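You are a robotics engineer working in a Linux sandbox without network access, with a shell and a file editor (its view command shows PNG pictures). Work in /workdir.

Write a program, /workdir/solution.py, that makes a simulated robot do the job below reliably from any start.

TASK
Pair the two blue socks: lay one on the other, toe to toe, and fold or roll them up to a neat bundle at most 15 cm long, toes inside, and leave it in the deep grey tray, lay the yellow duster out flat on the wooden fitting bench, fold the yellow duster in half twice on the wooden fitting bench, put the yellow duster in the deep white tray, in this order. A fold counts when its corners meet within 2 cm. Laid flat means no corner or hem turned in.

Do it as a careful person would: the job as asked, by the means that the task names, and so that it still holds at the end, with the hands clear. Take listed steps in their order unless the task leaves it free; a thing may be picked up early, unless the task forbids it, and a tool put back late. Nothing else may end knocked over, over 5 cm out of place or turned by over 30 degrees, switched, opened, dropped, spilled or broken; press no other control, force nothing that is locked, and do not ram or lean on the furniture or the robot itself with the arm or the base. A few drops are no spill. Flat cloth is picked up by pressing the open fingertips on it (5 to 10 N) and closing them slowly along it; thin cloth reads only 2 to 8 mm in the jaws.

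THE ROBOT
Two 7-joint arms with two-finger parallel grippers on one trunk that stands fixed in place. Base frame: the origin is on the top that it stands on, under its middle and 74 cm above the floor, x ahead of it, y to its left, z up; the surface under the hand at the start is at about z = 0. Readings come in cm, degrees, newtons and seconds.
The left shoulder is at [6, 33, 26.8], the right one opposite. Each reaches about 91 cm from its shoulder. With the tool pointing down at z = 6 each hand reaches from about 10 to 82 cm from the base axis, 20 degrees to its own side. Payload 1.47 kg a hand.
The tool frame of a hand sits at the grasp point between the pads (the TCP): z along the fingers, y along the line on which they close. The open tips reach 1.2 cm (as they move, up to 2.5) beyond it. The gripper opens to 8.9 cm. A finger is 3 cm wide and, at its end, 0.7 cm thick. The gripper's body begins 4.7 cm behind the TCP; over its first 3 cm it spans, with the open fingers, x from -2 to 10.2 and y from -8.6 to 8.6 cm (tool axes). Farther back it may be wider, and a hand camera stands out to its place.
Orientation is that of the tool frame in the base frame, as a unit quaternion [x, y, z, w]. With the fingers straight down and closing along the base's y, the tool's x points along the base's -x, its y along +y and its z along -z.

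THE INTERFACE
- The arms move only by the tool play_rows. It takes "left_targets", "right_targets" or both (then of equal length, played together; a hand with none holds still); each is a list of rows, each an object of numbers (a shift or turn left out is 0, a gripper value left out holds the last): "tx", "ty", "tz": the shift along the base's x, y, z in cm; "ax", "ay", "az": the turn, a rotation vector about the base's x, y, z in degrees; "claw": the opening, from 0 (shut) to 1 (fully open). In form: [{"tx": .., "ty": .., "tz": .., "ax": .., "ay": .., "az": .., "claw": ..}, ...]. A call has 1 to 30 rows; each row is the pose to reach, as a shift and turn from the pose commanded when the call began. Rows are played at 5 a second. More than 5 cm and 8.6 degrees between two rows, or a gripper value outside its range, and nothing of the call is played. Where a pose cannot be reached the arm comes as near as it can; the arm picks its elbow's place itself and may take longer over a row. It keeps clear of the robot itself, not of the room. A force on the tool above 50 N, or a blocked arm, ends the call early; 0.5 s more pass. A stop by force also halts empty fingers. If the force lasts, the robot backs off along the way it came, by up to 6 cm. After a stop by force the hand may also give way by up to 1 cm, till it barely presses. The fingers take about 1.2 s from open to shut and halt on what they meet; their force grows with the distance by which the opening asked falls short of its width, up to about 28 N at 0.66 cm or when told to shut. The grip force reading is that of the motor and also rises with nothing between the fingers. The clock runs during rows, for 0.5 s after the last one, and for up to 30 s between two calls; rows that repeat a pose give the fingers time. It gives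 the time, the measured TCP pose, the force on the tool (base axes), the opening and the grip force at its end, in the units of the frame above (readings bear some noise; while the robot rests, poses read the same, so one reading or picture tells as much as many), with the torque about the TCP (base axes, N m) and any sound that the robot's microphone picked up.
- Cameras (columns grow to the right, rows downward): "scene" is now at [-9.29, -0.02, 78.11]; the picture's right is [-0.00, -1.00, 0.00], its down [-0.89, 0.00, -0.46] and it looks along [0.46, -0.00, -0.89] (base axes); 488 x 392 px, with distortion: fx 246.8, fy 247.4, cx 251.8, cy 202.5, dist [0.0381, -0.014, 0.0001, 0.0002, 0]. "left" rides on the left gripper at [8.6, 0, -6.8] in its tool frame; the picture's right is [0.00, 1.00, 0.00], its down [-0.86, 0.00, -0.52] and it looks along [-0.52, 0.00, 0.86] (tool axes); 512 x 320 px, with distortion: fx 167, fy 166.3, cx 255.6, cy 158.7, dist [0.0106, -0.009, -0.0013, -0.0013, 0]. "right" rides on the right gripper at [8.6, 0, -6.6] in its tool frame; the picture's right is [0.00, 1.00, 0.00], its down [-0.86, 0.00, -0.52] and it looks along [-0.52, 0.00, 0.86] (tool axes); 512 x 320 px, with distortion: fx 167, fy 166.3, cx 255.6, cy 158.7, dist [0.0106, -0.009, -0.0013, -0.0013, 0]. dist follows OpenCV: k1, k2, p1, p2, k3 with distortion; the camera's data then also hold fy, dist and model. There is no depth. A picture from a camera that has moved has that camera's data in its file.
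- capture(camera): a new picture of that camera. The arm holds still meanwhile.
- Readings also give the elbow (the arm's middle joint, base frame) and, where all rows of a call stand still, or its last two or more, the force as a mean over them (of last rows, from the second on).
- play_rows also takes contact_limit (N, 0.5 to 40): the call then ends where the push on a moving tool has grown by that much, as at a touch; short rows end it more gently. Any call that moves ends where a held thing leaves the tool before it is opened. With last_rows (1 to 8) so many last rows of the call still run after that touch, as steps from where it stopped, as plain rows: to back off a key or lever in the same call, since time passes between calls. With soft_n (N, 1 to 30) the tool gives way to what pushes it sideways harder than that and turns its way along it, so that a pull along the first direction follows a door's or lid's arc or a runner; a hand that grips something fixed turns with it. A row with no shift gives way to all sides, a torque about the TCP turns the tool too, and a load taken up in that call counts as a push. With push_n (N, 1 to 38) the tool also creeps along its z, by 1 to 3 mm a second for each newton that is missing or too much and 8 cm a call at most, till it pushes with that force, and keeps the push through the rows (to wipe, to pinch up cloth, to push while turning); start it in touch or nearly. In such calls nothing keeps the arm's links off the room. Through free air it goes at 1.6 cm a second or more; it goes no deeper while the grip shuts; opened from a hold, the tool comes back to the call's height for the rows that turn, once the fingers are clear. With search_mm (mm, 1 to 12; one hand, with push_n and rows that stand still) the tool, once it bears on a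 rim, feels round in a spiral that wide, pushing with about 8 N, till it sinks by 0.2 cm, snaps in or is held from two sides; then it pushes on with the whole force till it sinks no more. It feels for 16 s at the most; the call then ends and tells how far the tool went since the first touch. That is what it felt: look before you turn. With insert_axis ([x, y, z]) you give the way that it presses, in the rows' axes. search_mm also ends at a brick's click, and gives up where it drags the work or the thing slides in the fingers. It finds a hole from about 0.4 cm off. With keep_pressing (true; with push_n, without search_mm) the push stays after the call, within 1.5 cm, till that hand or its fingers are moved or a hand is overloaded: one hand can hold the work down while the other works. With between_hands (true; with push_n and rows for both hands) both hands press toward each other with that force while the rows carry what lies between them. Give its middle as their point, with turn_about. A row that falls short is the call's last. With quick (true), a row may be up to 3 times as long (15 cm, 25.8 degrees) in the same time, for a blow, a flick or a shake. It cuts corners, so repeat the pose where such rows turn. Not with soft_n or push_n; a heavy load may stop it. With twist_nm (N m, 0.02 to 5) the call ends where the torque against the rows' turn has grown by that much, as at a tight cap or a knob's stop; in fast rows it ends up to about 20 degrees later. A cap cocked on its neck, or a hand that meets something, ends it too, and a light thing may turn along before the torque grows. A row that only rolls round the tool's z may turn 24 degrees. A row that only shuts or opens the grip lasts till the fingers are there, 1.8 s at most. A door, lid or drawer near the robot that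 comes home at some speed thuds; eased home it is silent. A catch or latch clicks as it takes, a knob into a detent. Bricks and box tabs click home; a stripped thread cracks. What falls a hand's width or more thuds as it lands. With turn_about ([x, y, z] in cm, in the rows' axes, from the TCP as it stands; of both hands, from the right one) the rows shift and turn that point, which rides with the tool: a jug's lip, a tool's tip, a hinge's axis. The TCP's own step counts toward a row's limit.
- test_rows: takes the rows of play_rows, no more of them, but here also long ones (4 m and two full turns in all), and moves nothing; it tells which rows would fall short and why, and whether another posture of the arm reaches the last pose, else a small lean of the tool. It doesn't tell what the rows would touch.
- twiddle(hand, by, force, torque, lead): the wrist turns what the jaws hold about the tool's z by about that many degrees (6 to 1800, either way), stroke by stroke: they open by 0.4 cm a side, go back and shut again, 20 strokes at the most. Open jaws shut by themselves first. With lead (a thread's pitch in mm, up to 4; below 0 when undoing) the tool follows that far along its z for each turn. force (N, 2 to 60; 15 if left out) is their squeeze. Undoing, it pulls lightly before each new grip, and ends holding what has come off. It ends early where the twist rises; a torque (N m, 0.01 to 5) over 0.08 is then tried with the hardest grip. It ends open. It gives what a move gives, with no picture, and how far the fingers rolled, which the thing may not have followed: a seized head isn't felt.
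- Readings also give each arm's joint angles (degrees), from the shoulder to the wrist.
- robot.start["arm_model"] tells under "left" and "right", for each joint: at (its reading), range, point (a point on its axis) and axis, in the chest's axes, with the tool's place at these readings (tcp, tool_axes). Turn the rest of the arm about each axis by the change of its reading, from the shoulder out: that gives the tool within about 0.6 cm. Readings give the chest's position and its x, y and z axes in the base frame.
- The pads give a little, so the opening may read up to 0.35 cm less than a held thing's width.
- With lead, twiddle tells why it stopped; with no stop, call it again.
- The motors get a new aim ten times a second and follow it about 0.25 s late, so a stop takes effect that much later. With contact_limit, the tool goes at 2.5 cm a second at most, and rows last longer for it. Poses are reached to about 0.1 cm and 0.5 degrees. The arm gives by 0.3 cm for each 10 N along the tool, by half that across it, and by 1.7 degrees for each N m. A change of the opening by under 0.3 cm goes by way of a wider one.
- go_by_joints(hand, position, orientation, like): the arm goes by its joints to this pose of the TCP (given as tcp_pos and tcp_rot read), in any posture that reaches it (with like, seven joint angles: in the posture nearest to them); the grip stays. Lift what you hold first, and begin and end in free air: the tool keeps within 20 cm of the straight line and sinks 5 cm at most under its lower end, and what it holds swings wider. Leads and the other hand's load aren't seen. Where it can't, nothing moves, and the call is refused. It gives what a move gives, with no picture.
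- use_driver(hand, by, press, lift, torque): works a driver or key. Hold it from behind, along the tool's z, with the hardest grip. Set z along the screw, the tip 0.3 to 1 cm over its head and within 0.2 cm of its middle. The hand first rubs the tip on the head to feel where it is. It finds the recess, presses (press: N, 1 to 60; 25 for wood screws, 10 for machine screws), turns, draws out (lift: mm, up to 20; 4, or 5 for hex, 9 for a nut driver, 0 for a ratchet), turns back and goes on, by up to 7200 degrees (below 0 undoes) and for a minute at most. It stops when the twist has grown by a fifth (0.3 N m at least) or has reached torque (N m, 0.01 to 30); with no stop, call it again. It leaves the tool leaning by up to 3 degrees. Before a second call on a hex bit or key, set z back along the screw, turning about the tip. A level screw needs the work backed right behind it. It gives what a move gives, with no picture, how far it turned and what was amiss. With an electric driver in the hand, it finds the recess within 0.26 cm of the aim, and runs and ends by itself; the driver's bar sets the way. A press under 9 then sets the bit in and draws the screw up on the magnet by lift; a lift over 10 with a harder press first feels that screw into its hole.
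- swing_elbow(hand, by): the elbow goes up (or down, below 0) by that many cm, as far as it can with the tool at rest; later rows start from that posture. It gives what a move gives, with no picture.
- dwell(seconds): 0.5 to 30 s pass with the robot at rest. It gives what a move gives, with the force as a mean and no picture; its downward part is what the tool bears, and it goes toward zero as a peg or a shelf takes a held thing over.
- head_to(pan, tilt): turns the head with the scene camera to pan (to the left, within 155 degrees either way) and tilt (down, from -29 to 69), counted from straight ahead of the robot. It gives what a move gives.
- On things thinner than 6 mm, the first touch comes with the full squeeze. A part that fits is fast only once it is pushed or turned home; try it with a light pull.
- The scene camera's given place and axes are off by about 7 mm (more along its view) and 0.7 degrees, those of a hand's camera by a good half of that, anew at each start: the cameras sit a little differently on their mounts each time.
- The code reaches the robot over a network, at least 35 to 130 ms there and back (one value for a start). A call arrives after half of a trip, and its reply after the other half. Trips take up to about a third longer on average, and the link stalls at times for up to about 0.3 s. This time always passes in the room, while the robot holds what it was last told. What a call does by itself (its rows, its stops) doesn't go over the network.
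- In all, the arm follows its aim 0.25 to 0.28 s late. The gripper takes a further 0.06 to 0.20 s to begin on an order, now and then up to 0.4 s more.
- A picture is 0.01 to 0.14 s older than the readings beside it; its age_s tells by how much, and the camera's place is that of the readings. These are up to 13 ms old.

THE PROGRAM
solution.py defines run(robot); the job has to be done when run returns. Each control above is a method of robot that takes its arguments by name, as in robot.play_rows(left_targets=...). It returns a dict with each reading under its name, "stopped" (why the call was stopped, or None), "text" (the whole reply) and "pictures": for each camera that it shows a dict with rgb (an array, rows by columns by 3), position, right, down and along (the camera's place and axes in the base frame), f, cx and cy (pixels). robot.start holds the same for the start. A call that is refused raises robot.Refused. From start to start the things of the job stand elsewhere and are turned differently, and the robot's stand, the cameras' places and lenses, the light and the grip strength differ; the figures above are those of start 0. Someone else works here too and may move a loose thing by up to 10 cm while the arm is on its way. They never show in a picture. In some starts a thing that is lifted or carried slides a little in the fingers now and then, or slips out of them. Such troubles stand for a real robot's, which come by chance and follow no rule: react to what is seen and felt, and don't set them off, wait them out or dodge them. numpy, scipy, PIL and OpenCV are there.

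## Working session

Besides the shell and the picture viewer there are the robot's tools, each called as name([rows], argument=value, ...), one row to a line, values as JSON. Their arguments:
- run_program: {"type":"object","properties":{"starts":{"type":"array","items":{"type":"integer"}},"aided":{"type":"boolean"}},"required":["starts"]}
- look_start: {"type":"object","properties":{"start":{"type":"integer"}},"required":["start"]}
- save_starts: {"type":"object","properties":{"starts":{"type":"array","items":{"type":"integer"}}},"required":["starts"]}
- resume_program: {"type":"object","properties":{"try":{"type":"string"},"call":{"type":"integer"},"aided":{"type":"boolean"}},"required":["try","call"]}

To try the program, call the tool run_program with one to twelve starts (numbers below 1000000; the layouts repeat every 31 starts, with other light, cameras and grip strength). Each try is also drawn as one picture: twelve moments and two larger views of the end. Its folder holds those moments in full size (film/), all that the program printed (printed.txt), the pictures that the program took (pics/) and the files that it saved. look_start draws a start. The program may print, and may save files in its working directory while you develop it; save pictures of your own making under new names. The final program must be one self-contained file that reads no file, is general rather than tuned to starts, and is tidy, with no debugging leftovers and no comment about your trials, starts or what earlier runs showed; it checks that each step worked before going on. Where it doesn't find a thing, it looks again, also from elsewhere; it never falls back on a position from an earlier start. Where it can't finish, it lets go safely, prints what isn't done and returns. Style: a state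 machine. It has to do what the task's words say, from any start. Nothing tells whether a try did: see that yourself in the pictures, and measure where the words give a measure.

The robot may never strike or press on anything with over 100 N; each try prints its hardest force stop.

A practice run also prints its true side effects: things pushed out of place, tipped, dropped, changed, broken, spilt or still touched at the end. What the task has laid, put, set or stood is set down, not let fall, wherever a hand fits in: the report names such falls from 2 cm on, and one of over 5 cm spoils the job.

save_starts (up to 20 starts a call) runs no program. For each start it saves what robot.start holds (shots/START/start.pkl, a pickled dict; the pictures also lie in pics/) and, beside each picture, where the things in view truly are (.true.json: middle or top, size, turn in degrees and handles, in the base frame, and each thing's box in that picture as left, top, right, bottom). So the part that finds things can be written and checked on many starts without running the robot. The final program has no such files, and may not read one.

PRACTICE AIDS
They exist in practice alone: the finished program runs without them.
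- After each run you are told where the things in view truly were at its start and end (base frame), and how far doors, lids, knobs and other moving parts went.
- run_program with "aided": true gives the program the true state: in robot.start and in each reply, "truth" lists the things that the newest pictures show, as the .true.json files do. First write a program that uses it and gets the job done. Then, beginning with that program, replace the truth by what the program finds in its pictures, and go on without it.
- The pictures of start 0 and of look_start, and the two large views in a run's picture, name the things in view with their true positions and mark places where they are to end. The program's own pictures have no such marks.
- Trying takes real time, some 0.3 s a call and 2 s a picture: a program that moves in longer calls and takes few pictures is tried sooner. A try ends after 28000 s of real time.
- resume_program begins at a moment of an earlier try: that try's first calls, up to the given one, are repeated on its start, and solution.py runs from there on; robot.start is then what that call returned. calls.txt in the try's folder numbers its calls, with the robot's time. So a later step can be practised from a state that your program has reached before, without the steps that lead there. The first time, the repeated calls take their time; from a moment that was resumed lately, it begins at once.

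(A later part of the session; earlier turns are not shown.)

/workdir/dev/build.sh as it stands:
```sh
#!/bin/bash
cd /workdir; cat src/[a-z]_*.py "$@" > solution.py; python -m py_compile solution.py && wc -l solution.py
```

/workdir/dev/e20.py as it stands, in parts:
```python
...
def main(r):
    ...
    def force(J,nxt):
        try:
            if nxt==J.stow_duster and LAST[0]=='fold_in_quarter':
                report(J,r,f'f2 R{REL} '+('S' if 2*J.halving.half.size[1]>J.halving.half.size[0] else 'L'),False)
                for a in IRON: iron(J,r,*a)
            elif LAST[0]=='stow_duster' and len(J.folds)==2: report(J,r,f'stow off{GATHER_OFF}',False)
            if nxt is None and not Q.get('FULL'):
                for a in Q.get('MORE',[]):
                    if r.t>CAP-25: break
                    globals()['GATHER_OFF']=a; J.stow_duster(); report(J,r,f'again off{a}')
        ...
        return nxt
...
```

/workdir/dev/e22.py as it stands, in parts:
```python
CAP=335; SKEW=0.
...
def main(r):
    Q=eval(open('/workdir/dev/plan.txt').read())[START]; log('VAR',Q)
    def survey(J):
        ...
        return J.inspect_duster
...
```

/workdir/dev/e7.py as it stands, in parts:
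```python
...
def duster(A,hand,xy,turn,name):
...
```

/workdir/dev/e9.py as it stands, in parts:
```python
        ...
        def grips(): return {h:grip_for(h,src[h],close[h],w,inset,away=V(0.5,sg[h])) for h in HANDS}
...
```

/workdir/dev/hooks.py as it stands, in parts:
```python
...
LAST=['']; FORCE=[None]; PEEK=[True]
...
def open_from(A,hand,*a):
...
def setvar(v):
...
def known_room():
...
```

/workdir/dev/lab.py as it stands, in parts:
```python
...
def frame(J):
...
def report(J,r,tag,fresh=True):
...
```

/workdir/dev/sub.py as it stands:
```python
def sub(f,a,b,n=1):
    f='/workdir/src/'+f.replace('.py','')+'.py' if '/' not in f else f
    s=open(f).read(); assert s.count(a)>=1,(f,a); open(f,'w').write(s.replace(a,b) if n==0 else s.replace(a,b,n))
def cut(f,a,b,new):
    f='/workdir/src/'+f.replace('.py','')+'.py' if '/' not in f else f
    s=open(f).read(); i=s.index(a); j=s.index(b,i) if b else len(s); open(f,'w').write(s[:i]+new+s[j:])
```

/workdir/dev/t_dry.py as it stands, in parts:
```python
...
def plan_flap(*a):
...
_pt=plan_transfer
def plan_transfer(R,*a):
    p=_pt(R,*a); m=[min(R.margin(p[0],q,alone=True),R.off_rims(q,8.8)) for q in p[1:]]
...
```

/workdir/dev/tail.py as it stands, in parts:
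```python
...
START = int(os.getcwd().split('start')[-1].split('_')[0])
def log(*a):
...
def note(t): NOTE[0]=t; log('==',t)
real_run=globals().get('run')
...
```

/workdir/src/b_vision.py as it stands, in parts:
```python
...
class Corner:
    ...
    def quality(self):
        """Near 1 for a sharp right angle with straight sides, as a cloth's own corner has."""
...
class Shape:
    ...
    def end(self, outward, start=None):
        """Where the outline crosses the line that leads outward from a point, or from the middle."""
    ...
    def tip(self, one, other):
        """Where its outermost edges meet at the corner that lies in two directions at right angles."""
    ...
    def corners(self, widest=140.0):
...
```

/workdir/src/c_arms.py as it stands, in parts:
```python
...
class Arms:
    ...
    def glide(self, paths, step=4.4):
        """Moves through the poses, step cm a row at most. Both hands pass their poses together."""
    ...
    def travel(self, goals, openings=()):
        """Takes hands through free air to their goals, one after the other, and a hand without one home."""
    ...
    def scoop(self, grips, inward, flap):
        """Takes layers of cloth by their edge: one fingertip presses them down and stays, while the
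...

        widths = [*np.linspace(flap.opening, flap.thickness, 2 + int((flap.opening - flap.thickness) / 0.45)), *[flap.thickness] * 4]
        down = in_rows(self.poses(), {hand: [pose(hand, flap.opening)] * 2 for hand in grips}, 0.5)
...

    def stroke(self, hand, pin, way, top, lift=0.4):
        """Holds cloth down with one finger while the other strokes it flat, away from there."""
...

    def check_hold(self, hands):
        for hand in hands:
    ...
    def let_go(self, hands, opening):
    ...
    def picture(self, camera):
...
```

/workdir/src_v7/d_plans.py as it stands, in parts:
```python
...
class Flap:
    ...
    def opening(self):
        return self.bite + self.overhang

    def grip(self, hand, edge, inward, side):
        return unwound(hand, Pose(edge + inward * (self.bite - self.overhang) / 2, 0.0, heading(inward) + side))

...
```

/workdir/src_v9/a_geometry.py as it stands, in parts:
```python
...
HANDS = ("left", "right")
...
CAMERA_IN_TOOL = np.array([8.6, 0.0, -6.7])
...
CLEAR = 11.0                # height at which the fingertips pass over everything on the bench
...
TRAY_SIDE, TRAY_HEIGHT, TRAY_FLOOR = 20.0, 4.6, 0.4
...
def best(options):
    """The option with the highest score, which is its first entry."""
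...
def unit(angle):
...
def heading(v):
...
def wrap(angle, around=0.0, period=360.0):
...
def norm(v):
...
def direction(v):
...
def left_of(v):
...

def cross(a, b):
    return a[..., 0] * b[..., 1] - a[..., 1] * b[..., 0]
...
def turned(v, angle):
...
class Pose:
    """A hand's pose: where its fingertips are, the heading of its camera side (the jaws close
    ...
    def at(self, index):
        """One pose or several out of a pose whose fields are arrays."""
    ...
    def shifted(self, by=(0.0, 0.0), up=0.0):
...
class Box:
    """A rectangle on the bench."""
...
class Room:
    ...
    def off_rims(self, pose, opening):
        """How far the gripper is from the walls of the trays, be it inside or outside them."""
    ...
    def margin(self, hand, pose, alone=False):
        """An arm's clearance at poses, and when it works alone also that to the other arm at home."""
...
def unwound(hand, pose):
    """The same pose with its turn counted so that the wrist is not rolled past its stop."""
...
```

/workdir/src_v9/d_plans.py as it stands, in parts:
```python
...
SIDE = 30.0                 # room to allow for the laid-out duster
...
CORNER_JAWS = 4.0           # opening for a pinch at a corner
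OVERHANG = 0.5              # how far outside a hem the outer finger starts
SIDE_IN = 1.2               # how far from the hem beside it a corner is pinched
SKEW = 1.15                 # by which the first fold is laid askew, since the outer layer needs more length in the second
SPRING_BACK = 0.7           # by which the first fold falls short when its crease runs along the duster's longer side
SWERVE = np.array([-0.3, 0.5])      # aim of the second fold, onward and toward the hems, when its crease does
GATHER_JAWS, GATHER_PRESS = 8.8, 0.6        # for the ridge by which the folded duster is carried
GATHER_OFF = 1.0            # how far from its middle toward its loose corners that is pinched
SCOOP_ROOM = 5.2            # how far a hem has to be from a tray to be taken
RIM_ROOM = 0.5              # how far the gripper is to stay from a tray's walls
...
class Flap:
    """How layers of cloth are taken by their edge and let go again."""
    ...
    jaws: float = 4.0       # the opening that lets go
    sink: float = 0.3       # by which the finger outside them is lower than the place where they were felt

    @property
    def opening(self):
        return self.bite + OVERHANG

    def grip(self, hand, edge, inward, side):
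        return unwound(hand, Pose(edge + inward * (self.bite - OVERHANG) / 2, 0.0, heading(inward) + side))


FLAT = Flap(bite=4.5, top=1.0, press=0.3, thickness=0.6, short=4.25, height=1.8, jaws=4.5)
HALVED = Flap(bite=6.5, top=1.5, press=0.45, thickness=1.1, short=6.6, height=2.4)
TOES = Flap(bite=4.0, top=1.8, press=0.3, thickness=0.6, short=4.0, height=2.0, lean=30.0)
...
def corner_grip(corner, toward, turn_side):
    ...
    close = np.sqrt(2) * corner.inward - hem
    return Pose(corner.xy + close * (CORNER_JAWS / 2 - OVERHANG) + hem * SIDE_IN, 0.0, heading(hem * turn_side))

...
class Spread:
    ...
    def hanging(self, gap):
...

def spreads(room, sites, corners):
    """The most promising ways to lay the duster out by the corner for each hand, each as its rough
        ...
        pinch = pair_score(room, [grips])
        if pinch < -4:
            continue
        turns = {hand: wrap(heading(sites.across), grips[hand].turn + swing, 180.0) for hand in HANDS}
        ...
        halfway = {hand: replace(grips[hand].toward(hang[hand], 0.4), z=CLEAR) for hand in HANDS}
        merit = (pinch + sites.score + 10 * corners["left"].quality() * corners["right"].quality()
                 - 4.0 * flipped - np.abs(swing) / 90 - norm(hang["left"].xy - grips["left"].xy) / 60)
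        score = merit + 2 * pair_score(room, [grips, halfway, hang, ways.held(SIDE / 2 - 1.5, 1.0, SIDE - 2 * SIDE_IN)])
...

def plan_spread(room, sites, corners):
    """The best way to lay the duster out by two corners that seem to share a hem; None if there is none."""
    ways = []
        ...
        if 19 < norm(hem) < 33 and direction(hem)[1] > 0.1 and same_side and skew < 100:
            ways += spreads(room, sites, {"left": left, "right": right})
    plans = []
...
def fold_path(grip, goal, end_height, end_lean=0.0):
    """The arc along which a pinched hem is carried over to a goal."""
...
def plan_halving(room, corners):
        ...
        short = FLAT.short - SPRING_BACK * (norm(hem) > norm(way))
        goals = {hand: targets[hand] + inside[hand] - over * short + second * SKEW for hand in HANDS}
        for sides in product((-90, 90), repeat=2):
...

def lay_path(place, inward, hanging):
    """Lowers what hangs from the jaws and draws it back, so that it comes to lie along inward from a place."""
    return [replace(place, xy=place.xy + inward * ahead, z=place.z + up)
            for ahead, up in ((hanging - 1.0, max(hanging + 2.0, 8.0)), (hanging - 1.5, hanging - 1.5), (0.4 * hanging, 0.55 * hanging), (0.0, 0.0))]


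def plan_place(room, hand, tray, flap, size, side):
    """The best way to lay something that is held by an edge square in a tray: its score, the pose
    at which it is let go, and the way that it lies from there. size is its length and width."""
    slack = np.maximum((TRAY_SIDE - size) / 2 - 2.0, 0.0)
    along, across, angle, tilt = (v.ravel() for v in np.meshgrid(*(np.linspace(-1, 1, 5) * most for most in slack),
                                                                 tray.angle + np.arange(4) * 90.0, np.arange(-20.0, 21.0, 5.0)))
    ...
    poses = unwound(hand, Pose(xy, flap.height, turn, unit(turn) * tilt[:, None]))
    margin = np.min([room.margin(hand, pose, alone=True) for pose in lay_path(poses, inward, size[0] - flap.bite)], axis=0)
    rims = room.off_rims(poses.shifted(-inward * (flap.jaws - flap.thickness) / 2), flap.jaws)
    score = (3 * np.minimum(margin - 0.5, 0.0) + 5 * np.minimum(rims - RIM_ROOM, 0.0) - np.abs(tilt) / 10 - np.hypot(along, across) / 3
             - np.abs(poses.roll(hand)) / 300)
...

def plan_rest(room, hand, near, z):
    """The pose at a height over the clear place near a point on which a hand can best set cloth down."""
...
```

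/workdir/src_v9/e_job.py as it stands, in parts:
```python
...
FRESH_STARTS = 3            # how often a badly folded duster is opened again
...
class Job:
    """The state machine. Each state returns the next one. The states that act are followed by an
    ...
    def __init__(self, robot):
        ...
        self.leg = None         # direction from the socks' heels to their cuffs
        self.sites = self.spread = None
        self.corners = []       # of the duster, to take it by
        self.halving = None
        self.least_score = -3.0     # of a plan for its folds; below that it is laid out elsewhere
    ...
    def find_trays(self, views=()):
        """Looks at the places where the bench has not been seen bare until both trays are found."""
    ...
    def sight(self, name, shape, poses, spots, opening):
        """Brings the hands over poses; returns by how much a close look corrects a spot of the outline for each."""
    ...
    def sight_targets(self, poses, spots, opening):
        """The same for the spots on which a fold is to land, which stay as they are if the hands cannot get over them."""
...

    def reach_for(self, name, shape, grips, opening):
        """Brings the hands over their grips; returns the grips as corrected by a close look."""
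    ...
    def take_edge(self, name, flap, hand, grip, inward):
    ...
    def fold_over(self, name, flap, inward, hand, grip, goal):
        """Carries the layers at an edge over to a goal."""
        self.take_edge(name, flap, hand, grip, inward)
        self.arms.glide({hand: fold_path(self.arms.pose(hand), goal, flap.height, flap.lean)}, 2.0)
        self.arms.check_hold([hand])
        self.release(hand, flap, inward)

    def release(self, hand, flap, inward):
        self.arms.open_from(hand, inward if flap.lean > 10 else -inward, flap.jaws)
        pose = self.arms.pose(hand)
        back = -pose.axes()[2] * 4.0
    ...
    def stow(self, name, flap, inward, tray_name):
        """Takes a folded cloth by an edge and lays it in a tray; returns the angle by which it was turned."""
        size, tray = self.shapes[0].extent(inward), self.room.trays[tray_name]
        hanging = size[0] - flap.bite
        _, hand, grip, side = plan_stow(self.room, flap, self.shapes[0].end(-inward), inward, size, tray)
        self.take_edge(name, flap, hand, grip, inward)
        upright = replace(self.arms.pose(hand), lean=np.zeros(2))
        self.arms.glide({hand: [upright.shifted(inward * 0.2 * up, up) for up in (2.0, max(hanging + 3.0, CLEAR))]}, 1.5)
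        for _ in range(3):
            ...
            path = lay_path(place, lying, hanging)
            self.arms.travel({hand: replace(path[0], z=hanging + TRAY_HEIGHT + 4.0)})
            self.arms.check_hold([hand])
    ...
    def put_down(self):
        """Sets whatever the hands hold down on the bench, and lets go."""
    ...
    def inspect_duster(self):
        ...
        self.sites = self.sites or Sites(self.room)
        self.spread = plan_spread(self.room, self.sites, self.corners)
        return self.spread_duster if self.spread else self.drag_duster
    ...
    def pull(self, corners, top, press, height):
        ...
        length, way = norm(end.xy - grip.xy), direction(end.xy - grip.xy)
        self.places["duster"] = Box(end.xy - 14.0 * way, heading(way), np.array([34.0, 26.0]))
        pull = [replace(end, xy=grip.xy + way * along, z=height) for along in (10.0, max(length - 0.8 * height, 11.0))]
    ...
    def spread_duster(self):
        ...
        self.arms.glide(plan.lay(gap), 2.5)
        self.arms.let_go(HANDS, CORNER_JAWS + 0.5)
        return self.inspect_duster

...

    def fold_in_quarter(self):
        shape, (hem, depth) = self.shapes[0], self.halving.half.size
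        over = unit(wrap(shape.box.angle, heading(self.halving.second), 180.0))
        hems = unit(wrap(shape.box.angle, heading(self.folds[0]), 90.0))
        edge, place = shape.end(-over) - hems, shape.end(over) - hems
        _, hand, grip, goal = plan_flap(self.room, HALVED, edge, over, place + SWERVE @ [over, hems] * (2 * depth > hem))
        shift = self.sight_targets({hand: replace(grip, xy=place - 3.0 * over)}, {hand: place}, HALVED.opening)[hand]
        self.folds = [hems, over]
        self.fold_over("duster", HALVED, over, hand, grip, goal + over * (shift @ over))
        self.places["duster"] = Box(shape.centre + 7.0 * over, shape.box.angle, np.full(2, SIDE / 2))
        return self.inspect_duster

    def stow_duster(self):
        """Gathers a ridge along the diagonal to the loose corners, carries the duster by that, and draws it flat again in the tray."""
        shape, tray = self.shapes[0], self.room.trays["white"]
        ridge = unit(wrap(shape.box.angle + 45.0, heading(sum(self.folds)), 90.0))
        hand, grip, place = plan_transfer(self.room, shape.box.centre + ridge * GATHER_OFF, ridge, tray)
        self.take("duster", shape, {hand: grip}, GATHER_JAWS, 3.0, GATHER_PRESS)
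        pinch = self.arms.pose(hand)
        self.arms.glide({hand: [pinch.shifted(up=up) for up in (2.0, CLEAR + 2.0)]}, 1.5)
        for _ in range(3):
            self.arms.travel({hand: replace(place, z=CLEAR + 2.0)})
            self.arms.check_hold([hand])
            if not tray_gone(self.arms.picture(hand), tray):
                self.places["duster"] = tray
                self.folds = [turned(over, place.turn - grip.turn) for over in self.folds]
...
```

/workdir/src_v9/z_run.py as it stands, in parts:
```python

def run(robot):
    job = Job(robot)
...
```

View /workdir/view/a.png

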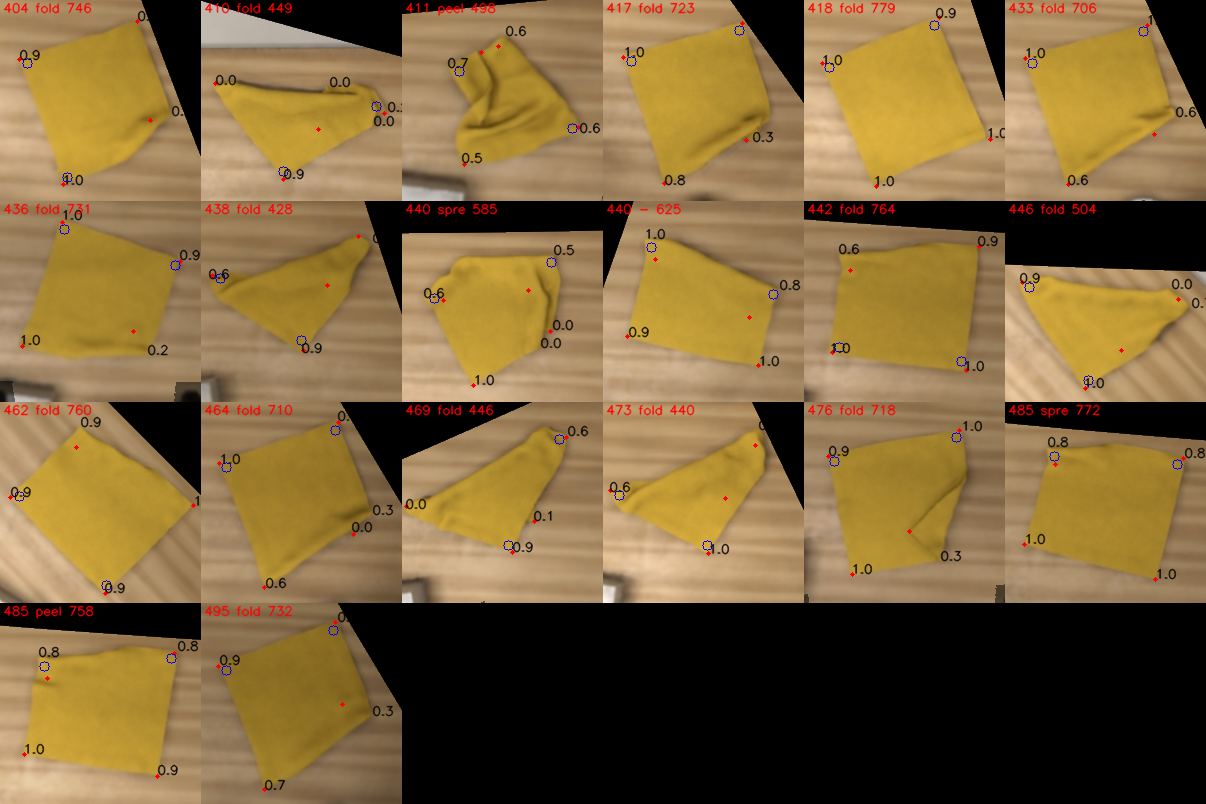

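```bash
cd /workdir; cat > /tmp/s.py <<'E'
exec(open('/workdir/dev/sub.py').read())
P='d_plans'
cut(P,'OVERHANG = 0.5','SIDE_IN =','')
cut(P,'SWERVE = np','SCOOP_ROOM','''TWIST = 0.35                # by which the hand on the side that it is laid toward goes further, and the other less far
SWERVE = {True: np.array([-0.35, 0.8]), False: np.array([0.0, 0.1])}    # aim of the second fold, onward and toward the hems,
                                                                        # by whether its crease runs along the longer side
''')
sub(P,'''    sink: float = 0.3       # by which the finger outside them is lower than the place where they were felt
''','''    sink: float = 0.3       # by which the finger outside them is lower than the place where they were felt
    overhang: float = 0.5   # how far outside them it starts
''')
sub(P,'return self.bite + OVERHANG','return self.bite + self.overhang')
sub(P,'(self.bite - OVERHANG) / 2','(self.bite - self.overhang) / 2')
sub(P,'short=4.25, height=1.8, jaws=4.5)','short=4.25, height=1.8, jaws=4.5, overhang=0.8)')
sub(P,'short=6.6, height=2.4)','''short=7.3, height=2.4, overhang=1.3)
QUARTERED = Flap(bite=5.5, top=3.6, press=0.4, thickness=1.4, height=2.4, jaws=5.0, sink=0.2, overhang=1.5)''')
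sub(P,'(CORNER_JAWS / 2 - OVERHANG)','(CORNER_JAWS / 2 - 0.5)')
sub(P,'def spreads(room, sites, corners):','def spreads(room, sites, corners, trust):')
sub(P,'''        if pinch < -4:
''','''        if pinch < -4 or min(room.off_rims(grip, CORNER_JAWS) for grip in grips.values()) < 0:
''')
sub(P,'''        merit = (pinch + sites.score + 10 * corners["left"].quality() * corners["right"].quality()
                 - 4.0 * flipped - np.abs(swing) / 90 - norm(hang["left"].xy - grips["left"].xy) / 60)''','''        merit = pinch + sites.score + trust - 4.0 * flipped - np.abs(swing) / 90 - norm(hang["left"].xy - grips["left"].xy) / 60''')
sub(P,'''def plan_spread(room, sites, corners):
    """The best way to lay the duster out by two corners that seem to share a hem; None if there is none."""''','''def plan_spread(room, sites, corners, doubtful):
    """The best way to lay the duster out by two corners that seem to share a hem; None if there is none.
    Corners near the doubtful points have been tried, and may be mere creases."""''')
sub(P,'''            ways += spreads(room, sites, {"left": left, "right": right})''','''            runs = (left.legs[1], right.legs[0]) if cross(hem, left.inward) < 0 else (left.legs[0], right.legs[1])
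            trust = (10 * left.quality() * right.quality() + 3 * min(min(runs) / norm(hem), 1.0)
                     - 2 * sum(norm(corner.xy - xy) < 4.0 for corner in (left, right) for xy in doubtful))
            ways += spreads(room, sites, {"left": left, "right": right}, trust)''')
sub(P,'''        goals = {hand: targets[hand] + inside[hand] - over * short + second * SKEW for hand in HANDS}''','''        goals = {hand: targets[hand] + inside[hand] - over * (short + TWIST * np.sign(inside[hand] @ second)) + second * SKEW for hand in HANDS}''')
cut(P,'def lay_path(','def plan_place(','''def lay_path(place, inward, hanging):
    """Lowers what hangs from the jaws and draws it back, so that it comes to lie along inward from a place."""
    steps = ((hanging - 1.0, max(hanging + 2.5, 10.0)), (hanging - 1.0, hanging + 1.1), (max(hanging - 4.0, 0.4 * hanging), hanging - 0.5))
    return [*(replace(place, xy=place.xy + inward * ahead, z=z) for ahead, z in steps), place]


''')
sub(P,'''    slack = np.maximum((TRAY_SIDE - size) / 2 - 2.0, 0.0)
''','''    slack = np.maximum((TRAY_SIDE - size) / 2 - 1.5, 0.0)
''')
sub(P,'''inward, size[0] - flap.bite)], axis=0)''','''inward, flap.hanging(size[0]))], axis=0)''')
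sub(P,'''np.hypot(along, across) / 3''','''np.hypot(along + 0.8, across) / 3''')
sub(P,'''    def grip(self, hand, edge''','''    def hanging(self, length):
        """How far something of a length hangs down from the jaws."""
        return length - self.bite + 1.0

    def grip(self, hand, edge''')
cut(P,'def plan_transfer(','def plan_rest(','')
cut('c_arms','    def stroke(','    def check_hold(','')
sub('c_arms','flap.thickness) / 0.45))','flap.thickness) / 0.4))')
J='e_job'
sub(J,'''        hanging = size[0] - flap.bite
''','''        hanging = flap.hanging(size[0])
''')
sub(J,'''        self.arms.glide({hand: [upright.shifted(inward * 0.2 * up, up) for up in (2.0, max(hanging + 3.0, CLEAR))]}, 1.5)''','''        lifted, over_rims = replace(upright.shifted(inward * 0.7 * (hanging - 3.0)), z=hanging + 3.5), hanging + TRAY_HEIGHT + 4.0
        self.arms.glide({hand: [upright.shifted(inward * 0.3, 2.0), lifted, replace(lifted, z=over_rims)]}, 1.5)''')
sub(J,'z=hanging + TRAY_HEIGHT + 4.0)})','z=over_rims)})')
sub(J,'''        self.sites = self.spread = None
''','''        self.sites = self.spread = None
        self.doubtful = []      # where the corners were let go by which it has just been laid out
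''')
sub(J,'plan_spread(self.room, self.sites, self.corners)','plan_spread(self.room, self.sites, self.corners, self.doubtful)')
sub(J,'''        self.places["duster"] = Box(end.xy - 14.0 * way''','''        self.doubtful = []
        self.places["duster"] = Box(end.xy - 14.0 * way''')
sub(J,'''        self.arms.let_go(HANDS, CORNER_JAWS + 0.5)
''','''        self.doubtful = [pose.xy for pose in self.arms.poses().values()]
        self.arms.let_go(HANDS, CORNER_JAWS + 0.5)
''')
cut(J,'    def fold_in_quarter(self):','def run(robot)','''    def fold_in_quarter(self):
        """Takes both layers by the middle of an end, and aims so that the loose corners there land on the other two."""
        shape, (hem, depth) = self.shapes[0], self.halving.half.size
        over = unit(wrap(shape.box.angle, heading(self.halving.second), 180.0))
        over = direction(np.subtract(*(shape.tip(end, self.side_of(over, self.folds[0])) for end in (over, -over))))
        hems = self.side_of(over, self.folds[0])
        target, source = (shape.tip(end, hems) for end in (over, -over))
        aside, swerve = -hems * (depth / 2 + 1.0), SWERVE[bool(2 * depth > hem)] @ [over, hems]
        _, hand, grip, goal = plan_flap(self.room, HALVED, source + aside, over, target + aside + swerve)
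        shifts = [self.sight_corner(hand, grip.turn, corner) for corner in (target, source)]
        shift = self.sight("duster", shape, {hand: grip}, {hand: source}, HALVED.opening)[hand]
        self.arms.scoop({hand: grip.shifted(over * (shift @ over) + hems * (shifts[1] @ hems))}, over, HALVED)
        self.folds = [hems, over]
        self.places["duster"] = Box(shape.centre + 7.0 * over, shape.box.angle, np.full(2, SIDE / 2))
        self.carry_over(hand, HALVED, over, goal + shifts[0])
        return self.inspect_duster

    def stow_duster(self):
        inward = unit(wrap(self.shapes[0].box.angle, heading(self.folds[0]), 90.0))
        angle = self.stow("duster", QUARTERED, inward, "white")
        self.folds = [turned(over, angle) for over in self.folds]
        return self.inspect_duster


''')
sub(J,'''direction(np.subtract(*(shape.tip(end, self.side_of(over, self.folds[0])) for end in (over, -over))))
        hems = self.side_of(over, self.folds[0])''','''direction(np.subtract(*(shape.tip(end, square_to(over, self.folds[0])) for end in (over, -over))))
        hems = square_to(over, self.folds[0])''')
sub('a_geometry','''def cross(a, b):''','''def square_to(v, toward):
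    """The direction at a right angle to v that is nearer to another."""
    return left_of(v) * np.sign(left_of(v) @ toward)


def cross(a, b):''')
sub(J,'''        self.take_edge(name, flap, hand, grip, inward)
        self.arms.glide({hand: fold_path(self.arms.pose(hand), goal, flap.height, flap.lean)}, 2.0)
        self.arms.check_hold([hand])
        self.release(hand, flap, inward)
''','''        self.take_edge(name, flap, hand, grip, inward)
        self.carry_over(hand, flap, inward, goal)

    def carry_over(self, hand, flap, inward, goal):
        self.arms.glide({hand: fold_path(self.arms.pose(hand), goal, flap.height, flap.lean)}, 2.0)
        self.arms.check_hold([hand])
        self.release(hand, flap, inward)
''')
sub(J,'''    def reach_for(self''','''    def sight_corner(self, hand, turn, corner):
        """The same for one corner of the folded duster. Its layers may stand up, so the camera is brought right over it."""
        turns = turn + np.arange(-90.0, 91.0, 15.0)
        poses = Pose(corner - unit(turns) * CAMERA_IN_TOOL[0], CLEAR, turns)
        pose = poses.at(np.argmax(np.minimum(self.room.margin(hand, poses, alone=True), 0.5) - np.abs(turns - turn) / 200))
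        return self.sight_targets({hand: pose}, {hand: corner}, HALVED.opening)[hand]

    def reach_for(self''')
E
python /tmp/s.py; grep -n "OVERHANG\|GATHER\|TRAY_FLOOR" src/*; cat dev/t_dry.py | cut -c1-200
```

```text
src/a_geometry.py:37:TRAY_SIDE, TRAY_HEIGHT, TRAY_FLOOR = 20.0, 4.6, 0.4
src/e_job.py:410:        hand, grip, place = plan_transfer(self.room, shape.box.centre + ridge * GATHER_OFF, ridge, tray)
src/e_job.py:411:        self.take("duster", shape, {hand: grip}, GATHER_JAWS, 3.0, GATHER_PRESS)
src/e_job.py:421:                self.arms.feel({hand: replace(place, z=pinch.z + TRAY_FLOOR)}, 0.4, 12.0)
src/e_job.py:422:                self.arms.set_jaws({hand: self.arms.pose(hand)}, GATHER_JAWS)
exec(open('/workdir/dev/fake.py').read())
import time,traceback
shift_since=lambda *a:np.zeros(2); tray_gone=lambda *a:False
def poly(P):
    g=Grid(P.mean(0),30.,0.1); m=np.zeros(g.points.shape[:2],np.uint8); cv2.fillPoly(m,[((P-g.origin)/0.1).round().astype(np.int32)[:,::-1]],1); return Shape(g,m>0,np.ones_like(m,bool))
def things(l,name):
    out={}
    for k in [l]+[x for x in map(int,os.listdir('/workdir/shots')) if x%31==l and x!=l]:
        for c in('scene','left','right'):
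            for t in json.load(open(f'/workdir/shots/{k}/pics/000_{c}.true.json'))['things']:
                if name in t['name']: out[tuple(np.round(np.array(t['centre'][:2])/2))]=np.array(t['own_corners'])[:,:2]
    return list(out.values())
def fit(A,B):
    a,b=A.mean(0),B.mean(0); U,_,V=np.linalg.svd((A-a).T@(B-b)); return lambda P:(P-a)@(U@V)+b
v=pv(views(0,'*inspect_socks0*','028')[0]); S0=cloth_in(v,is_blue,v.position[:2],half=45.); T0=things(0,'sock')[0]; S0=min(S0,key=lambda s:norm(s.centre-T0.mean(0)))
if os.environ.get('SW'): Room.best_swivel=lambda s,h:float(os.environ['SW'])*(h=='right')
_clear=Arms.clear
def clear(A,hand,Q,alone):
    ok=_clear(A,hand,Q,alone); who=sys._getframe(1).f_code.co_name
    if not ok.all() and os.environ.get('V') and (who!='safe_rows' or not ok[0]):
        a=Arm.at_joints(hand,Q); g=A.room.off_walls(a); d=g-np.minimum(A.room.off_walls(A.arm(hand))-.2,-.6); i,b=np.unravel_index(d.argmin(),d.shape); gap=a.gap(A.arm(OTHER[hand]))
        P=Arm.at_joints(hand,Q[i]).pose(0.)
        print('   ',who,[sys._getframe(k).f_code.co_name for k in range(2,6)][-3:],hand,f'rows{len(Q)} first{ok.argmin()} worst{i} ball{b} {g[i,b]:.1f} nominal{A.room.off_walls(A.room.arm(hand,P))[b]:
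    return ok
Arms.clear=clear
_se=Arms.set_elbow
def se(A,h,w): n=A.robot.swings; _se(A,h,w); A.robot.elbows=getattr(A.robot,'elbows',0)+A.robot.swings-n
Arms.set_elbow=se
_feel=Arms.feel
def feel(A,goals,step,force):
    if len(goals)==2 and step==0.2:
        g0=norm(A.pose('left').xy-A.pose('right').xy); g1=norm(goals['left'].xy-goals['right'].xy); goals={h:A.pose(h).toward(g,max((27.6-g0)/(g1-g0),0.01)) for h,g in goals.items()}
    return _feel(A,goals,step,force)
Arms.feel=feel
_pf=plan_flap
def plan_flap(*a):
    p=_pf(*a)
    if p[0]<float(os.environ.get('F',-3)) and os.environ.get('V'):
        R,f=a[:2]; h,g,goal=p[1:]; rows=Pose.stacked(R.rows({h:g},{h:fold_path(g,goal,f.height,f.lean)},4.)[h]); arm=R.arm(h,rows)
        print('    flap',round(p[0],1),h,g.xy.round(),goal.round(),'rims %.1f lim %.1f wall %.1f robot %.1f idle %.1f'%(R.off_rims(replace(g,lean=a[3]*8),f.opening),arm.limits.min(),R.off_walls(arm).m
    return p
_ph=plan_halving
def plan_halving(*a):
    p=_ph(*a); out.append('H%.1f'%p[0]); return p
_pt=plan_transfer
def plan_transfer(R,*a):
    p=_pt(R,*a); m=[min(R.margin(p[0],q,alone=True),R.off_rims(q,8.8)) for q in p[1:]]
    if min(m)<0.3 or norm(p[1].lean)>1: out.append('T%.1f,%.1f l%d'%(*m,norm(p[1].lean)))
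    return p
for l in list(map(int,sys.argv[1:])) or range(31):
    r=Fake(l,False); J=Job(r); R=J.room=J.arms.room=r.room=layout(l); A=J.arms; A.travel({}); A.picture=lambda c:None; out=[]; cpu=time.time()
    def find_tray(n): A.look(replace(R.trays[n],size=R.trays[n].size+4)); return R.trays[n]
    J.find_tray=find_tray
    def step(name,sh,only=None):
        def find(n): b=Box.around(np.vstack([s.outline for s in sh])); A.look(replace(b,size=b.size+5)); return sh
        J.find=find; r.worst={}; nm='look'
        try:
            nxt=getattr(J,'inspect_'+name)(); nm=nxt and nxt.__name__
            if nxt and not nm.startswith('insp'): nxt()
            bad={k:x for k,x in r.worst.items() if x<{'wall':-.3,'clear':-1,'range':2}[k]}
            if bad: out.append(f'{nm} {bad}'.replace("'",''))
            return nm
        except Setback as e: out.append(f'{nm} !{e}'); J.put_down(); return nm
    for k in('white','grey'): R.trays.setdefault(k,Box(R.bench.centre+unit(R.bench.angle)*-52,0.,np.full(2,20.)))
    socks=[poly(fit(T0,T)(S0.outline)) for T in things(l,'sock')[:2]]
    if len(socks)==2:
        if step('socks',socks)=='draw_sock':
            try: J.stack_socks()
            except Setback as e: out.append(f'stack !{e}'); J.put_down()
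        if J.stack:
            low=J.stack.lower; J.leg=low.leg; step('socks',[low.shape])
            for L in(22.,12.): step('socks',[poly(Box(low.cuff-low.leg*L/2,heading(low.leg),np.array([L,10.])).corners())])
            step('socks',[poly(Box(R.trays['grey'].centre,R.trays['grey'].angle,np.array([12,10.])).corners())])
    else: out.append('NOSOCKS')
    fs=sorted(f for f in glob.glob('/workdir/runs/0[23]*/views/*inspect_duster0*') if int(f.split('start')[1].split('/')[0])%31==l); seq=[]
    for f in fs[::max(len(fs)//5,1)][:5]:
        v=pv(f); sh=J.patches(v,'duster',v.position[:2])
        if sh and sh[0].whole: J.folds=[]; J.areas=[]; seq.append(step('duster',sh))
    if not fs:
        v=pv(views(0,'*inspect_duster0*','028')[0]); sh=cloth_in(v,is_yellow,v.position[:2],half=45.)[0]; step('duster',[poly(sh.outline-sh.centre+R.duster['centre'][:2])])
    J.sites=J.sites or Sites(R); i=J.sites.score.argmax(); sp=J.spread or Spread(0,0,J.sites.centre[i],J.sites.ahead[i],J.sites.across[i]); J.folds=[]
    for c,a in((sp.centre,sp.ahead),(J.sites.centre[i],J.sites.ahead[i])):
        step('duster',[poly(Box(c,heading(a),np.array([28.2,29.8])).corners())])
        if not J.folds: out.append('NOFOLD'); continue
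        step('duster',[poly(replace(J.places['duster'],size=np.array(J.halving.half.size+[.7,.5])).corners())])
        if len(J.folds)<2: continue
        step('duster',[poly(Box(J.places['duster'].centre,heading(J.folds[0]),np.array(J.halving.half.size[::-1]/[1,2]+[.5,1.4])).corners())])
    print(l,int(R.swivel['right']),f'cpu{time.time()-cpu:.0f} sw{r.swings} el{getattr(r,"elbows",0)}',' | '.join(out),flush=True)Traceback (most recent call last):
  File "/tmp/s.py", line 71, in <module>
    cut(J,'    def fold_in_quarter(self):','def run(robot)','''    def fold_in_quarter(self):
    ~~~^^^^^^^^^^^^^^^^^^^^^^^^^^^^^^^^^^^^^^^^^^^^^^^^^^^^^^^^^^^^^^^^^^^^^^^^^^^^^^^^^^^^^^
            """Takes both layers by the middle of an end, and aims so that the loose corners there land on the other two."""
            ^^^^^^^^^^^^^^^^^^^^^^^^^^^^^^^^^^^^^^^^^^^^^^^^^^^^^^^^^^^^^^^^^^^^^^^^^^^^^^^^^^^^^^^^^^^^^^^^^^^^^^^^^^^^^^^^
    ...<21 lines>...
    
    
    ''')
    ^^^^
  File "<string>", line 6, in cut
ValueError: substring not found
```

```bash
cd /workdir; python - <<'E'
s=open('/tmp/s.py').read(); i=s.index("cut(J,'    def fold_in_quarter")
t="exec(open('/workdir/dev/sub.py').read()); J='e_job'\n"+s[i:].replace("'def run(robot)'","None").replace("        return self.inspect_duster\n\n\n''')","        return self.inspect_duster\n''')")
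exec(t)
sub('a_geometry','TRAY_SIDE, TRAY_HEIGHT, TRAY_FLOOR = 20.0, 4.6, 0.4','TRAY_SIDE, TRAY_HEIGHT = 20.0, 4.6')
f='/workdir/dev/t_dry.py'; cut(f,'_pt=plan_transfer','for l in list(map','''_pp=plan_place
def plan_place(R,h,t,f,*a):
    p=_pp(R,h,t,f,*a)
    if p[0]<-1.5 and sys._getframe(1).f_code.co_name=='stow': out.append('P%s%.1f l%d'%('D' if f is QUARTERED else 'S',p[0],norm(p[1].lean)))
    return p
_ps=plan_stow
def plan_stow(R,f,e,i,*a):
    p=_ps(R,f,e,i,*a)
    if p[0]<-3: out.append('W%s%.1f rim%.1f'%('D' if f is QUARTERED else 'S',p[0],R.off_rims(replace(p[2],lean=i*12.),f.opening)))
    return p
''')
E
tail -32 src/e_job.py; nproc; time (for k in "0 1 2 3 4 5 6 7" "8 9 10 11 12 13 14 15" "16 17 18 19 20 21 22 23" "24 25 26 27 28 29 30"; do OMP_NUM_THREADS=1 python dev/t_dry.py $k > "/tmp/dry_${k%% *}.txt" 2>&1 & done; wait); cat /tmp/dry_{0,8,16,24}.txt | cut -c1-260
```

```text
        above = {hand: replace(grip, xy=plan.goals[hand]) for hand, grip in plan.grips.items()}
        shifts = self.sight_targets(above, plan.targets, FLAT.opening)
        self.arms.scoop(self.reach_for("duster", shape, plan.grips, FLAT.opening), plan.over, FLAT)
        self.folds, self.places["duster"] = [plan.over], plan.half
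        paths = {hand: fold_path(self.arms.pose(hand), plan.goals[hand] + shifts[hand], FLAT.height) for hand in HANDS}
        slack = {hand: -0.3 * SIGN[hand] * unit(plan.half.angle) for hand in HANDS}
        self.arms.glide({hand: [pose.shifted(slack[hand]) for pose in path[:-1]] + path[-1:] for hand, path in paths.items()}, 2.5)
        self.arms.let_go(HANDS, FLAT.jaws)
        return self.inspect_duster

    def fold_in_quarter(self):
        """Takes both layers by the middle of an end, and aims so that the loose corners there land on the other two."""
        shape, (hem, depth) = self.shapes[0], self.halving.half.size
        over = unit(wrap(shape.box.angle, heading(self.halving.second), 180.0))
        over = direction(np.subtract(*(shape.tip(end, square_to(over, self.folds[0])) for end in (over, -over))))
        hems = square_to(over, self.folds[0])
        target, source = (shape.tip(end, hems) for end in (over, -over))
        aside, swerve = -hems * (depth / 2 + 1.0), SWERVE[bool(2 * depth > hem)] @ [over, hems]
        _, hand, grip, goal = plan_flap(self.room, HALVED, source + aside, over, target + aside + swerve)
        shifts = [self.sight_corner(hand, grip.turn, corner) for corner in (target, source)]
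        shift = self.sight("duster", shape, {hand: grip}, {hand: source}, HALVED.opening)[hand]
        self.arms.scoop({hand: grip.shifted(over * (shift @ over) + hems * (shifts[1] @ hems))}, over, HALVED)
        self.folds = [hems, over]
        self.places["duster"] = Box(shape.centre + 7.0 * over, shape.box.angle, np.full(2, SIDE / 2))
        self.carry_over(hand, HALVED, over, goal + shifts[0])
        return self.inspect_duster

    def stow_duster(self):
        inward = unit(wrap(self.shapes[0].box.angle, heading(self.folds[0]), 90.0))
        angle = self.stow("duster", QUARTERED, inward, "white")
        self.folds = [turned(over, angle) for over in self.folds]
        return self.inspect_duster
2
0 0 cpu18 sw63 el0 H-0.0 | H-0.0
1 0 cpu23 sw68 el0 H-0.1 | H-0.0 | H-0.0
2 0 cpu23 sw72 el0 H-5.6 | H-0.0 | H-0.4 | H-0.0 | H-0.0
3 25 cpu15 sw69 el3 H-0.0 | H-0.0
4 0 cpu24 sw71 el0 H-0.0 | stow_duster {clear: -1.6} | H-0.0 | stow_duster {clear: -1.6}
5 25 cpu23 sw72 el6 drag_duster !the right hand fell short | spread_duster {clear: -3.0} | H-2.3 | H-2.3
6 0 cpu21 sw77 el1 H-0.0 | H-0.0
7 0 cpu12 sw76 el0 H-0.0 | H-0.0 | H-0.0 | stow_duster {clear: -1.9} | H-0.0 | fold_in_half {clear: -1.9} | stow_duster {clear: -1.9}
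8 0 cpu26 sw76 el0 H-0.0 | H-0.0
9 0 cpu20 sw75 el0 H-0.0 | H-0.0 | H-0.0
10 25 cpu23 sw83 el19 spread_duster {clear: -1.1, range: 0.8} | H-0.1 | fold_in_half {range: 1.8} | H-0.0
11 0 cpu24 sw76 el0 PS-1.6 l10 | H-0.0 | H-0.0
12 25 cpu23 sw77 el9 drag_duster {range: 0.9} | spread_duster {wall: -0.4, clear: -5.2} | H-0.5 | fold_in_half {clear: -4.4} | H-0.0 | H-0.1 | fold_in_half {clear: -1.5}
13 0 cpu25 sw66 el0 H-0.0 | H-0.0 | PD-1.9 l15 | H-0.0 | PD-1.9 l15
14 0 cpu14 sw66 el0 H-0.1 | H-0.0
15 0 cpu11 sw69 el0 H-0.0 | H-0.0 | H-0.0
16 0 cpu27 sw78 el3 H-0.0 | H-0.0 | H-0.0
17 0 cpu16 sw48 el0 WS-10.4 rim-0.5 | H-0.0 | H-0.0
18 0 cpu13 sw52 el0 WS-10.5 rim-0.5 | H-0.0 | H-0.0
19 0 cpu19 sw72 el0 H-0.0 | H-0.0 | H-0.0 | H-0.0
20 0 cpu25 sw70 el0 PS-1.6 l10 | H-0.0 | H-0.0
21 25 cpu12 sw49 el1 H-0.0 | H-0.0
22 0 cpu17 sw48 el0 H-0.0 | H-0.0
23 0 cpu14 sw50 el0 WS-10.4 rim-0.5 | H-0.0 | H-0.0
24 25 cpu19 sw61 el3 H-0.0 | H-0.0
25 25 cpu14 sw56 el2 H-0.0 | fold_in_half {range: 1.4} | H-0.0 | fold_in_half {range: 1.4}
26 0 cpu16 sw65 el0 PS-1.7 l14 | H-0.5 | H-0.0 | H-0.0
27 25 cpu14 sw52 el1 H-0.1 | H-0.1
28 25 cpu26 sw97 el24 spread_duster {clear: -2.0, range: 1.1} | spread_duster !the right hand fell short | H-0.5 | fold_in_half {clear: -4.1} | H-0.0 | fold_in_half !the right hand fell short | fold_in_quarter {clear: -1.6} | WD-8.0 rim28.3 | H-0.1 | fold_in_h
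29 0 cpu20 sw49 el0 H-0.0 | H-0.0
30 0 cpu23 sw76 el0 H-0.0 | H-1.1 | H-1.1
real	2m47.994s
user	5m18.001s
sys	0m7.517s
```

```bash
cd /workdir; cat > dev/e23.py <<'E'
REL=0; RZ=2.4; CAP=500; STOW=()
_release=Job.release
def release(J,hand,flap,inward):
    A=J.arms
    if flap is not HALVED or REL==0: return _release(J,hand,flap,inward)
    A.open_from(hand,-inward,flap.jaws); p=replace(A.pose(hand),lean=np.zeros(2))
    far=max([a for a in np.arange(0,7.6,0.5) if J.room.off_rims(replace(p.shifted(inward*a),z=RZ),flap.jaws)>0.3],default=0.); log('SWEEP',far)
    e=replace(p.shifted(inward*far),z=RZ); A.glide({hand:[replace(p.shifted(inward*min(far,2.)),z=RZ),e]},1.2); log('SWEPT F',A.force(hand))
    A.glide({hand:[e.shifted(up=4),e.shifted(up=9)]},2.)
Job.release=release
_sc=Job.sight_corner; LASTSC=[]
def sight_corner(J,hand,turn,corner):
    s=_sc(J,hand,turn,corner); LASTSC.append((hand,J.arms.pose(hand),corner+s)); log('SIGHT',(corner+s).round(2).tolist(),s.round(1).tolist()); return s
Job.sight_corner=sight_corner
def close(J,tag,same):
    note(tag); A=J.arms
    if same: h,p,_=LASTSC[-2]
    else:
        u,v=frame(J); c=J.shapes[0].tip(u,v); turns=np.arange(-180,180,15.); opts=[]
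        for h in HANDS:
            P=unwound(h,Pose(c-unit(turns)*8.6,CLEAR,turns)); s=np.minimum(J.room.margin(h,P,alone=True),.5)-np.abs(turns-A.pose(h).turn)/300-norm(A.pose(h).xy-c)/100; opts.append((s.max(),h,P.at(s.argmax())))
        _,h,p=best(opts)
    A.travel({h:p}); A.picture(h)
def main(r):
    global FRESH_STARTS
    Q=eval(open('/workdir/dev/plan.txt').read())[START]; setvar(Q); FRESH_STARTS=0; n=[0]
    def survey(J):
        R,b=known_room(); J.room=J.arms.room=R; J.places['duster']=b; J.arms.travel({})
        if len(R.trays)<2: J.find_trays()
        J.find_tray=lambda n:R.trays[n]
        return J.inspect_duster
    if not Q.get('FULL'): Job.survey=survey
    Job.accept=lambda J,shape: shape.area<2.6*J.halving.half.size.prod()/2**len(J.folds)
    def again(J):
        if r.t>CAP-175: return None
        J.corners=J.shapes[0].corners(); J.__dict__.pop('order',0); return J.peel_duster
    def force(J,nxt):
        try:
            if nxt==J.stow_duster and LAST[0]=='fold_in_quarter':
                n[0]+=1; report(J,r,f'f2 R{REL} '+('S' if 2*J.halving.half.size[1]>J.halving.half.size[0] else 'L'),False); close(J,'check2',True)
                if n[0] not in STOW and r.t<CAP-175: return again(J)
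            elif LAST[0]=='stow_duster' and len(J.folds)==2:
                report(J,r,f'stow j{QUARTERED.jaws} b{QUARTERED.bite}',False); close(J,'check3',False)
                if nxt is None: return again(J)
        except Setback as e: log('SETBACK',e); J.put_down(); return None
        return None if r.t>CAP else nxt
    FORCE[0]=force; real_run(r)
E
python - <<'E'
import itertools
L=[0,2,4,7,9,11,13,3,10,15,19,26]
S=[496+((l-496)%31) for l in L]; P={}
for k,s in enumerate(S):
    P[s]=dict(REL=[0,3,3][k%3],RZ=[2.4,2.4,1.9][k%3],STOW=(1,2,3) if k%2 else (2,3),TWIST=0.35 if k%4<2 else 0.,QUARTERED=dict(jaws=[5.,4.,6.][k//4]))
open('/workdir/dev/plan.txt','w').write(repr(P)); print(S)
E
dev/build.sh dev/tail.py dev/hooks.py dev/lab.py dev/e23.py; python dev/t_exp.py "
J,r=mock(0); globals()['REL']=3; J.fold_in_quarter(); J.shapes=J.find('duster'); close(J,'c',True); J.stow_duster(); J.shapes=J.find('duster'); close(J,'c',False); print(r.worst)"
```

```text
[496, 498, 500, 503, 505, 507, 509, 499, 506, 511, 515, 522]
2248 solution.py
CPU 0.2
SIGHT [57.93, -41.93] [0.0, 0.0]
SIGHT [54.02, -12.33] [0.0, 0.0]
HELD 0.8
SWEEP 7.5
SWEPT F [ 0.8  0.1 -0.4]
CPU 0.2
HELD 0.8
CPU 0.3
{'wall': 1.2, 'clear': 1.2, 'range': 9}
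```

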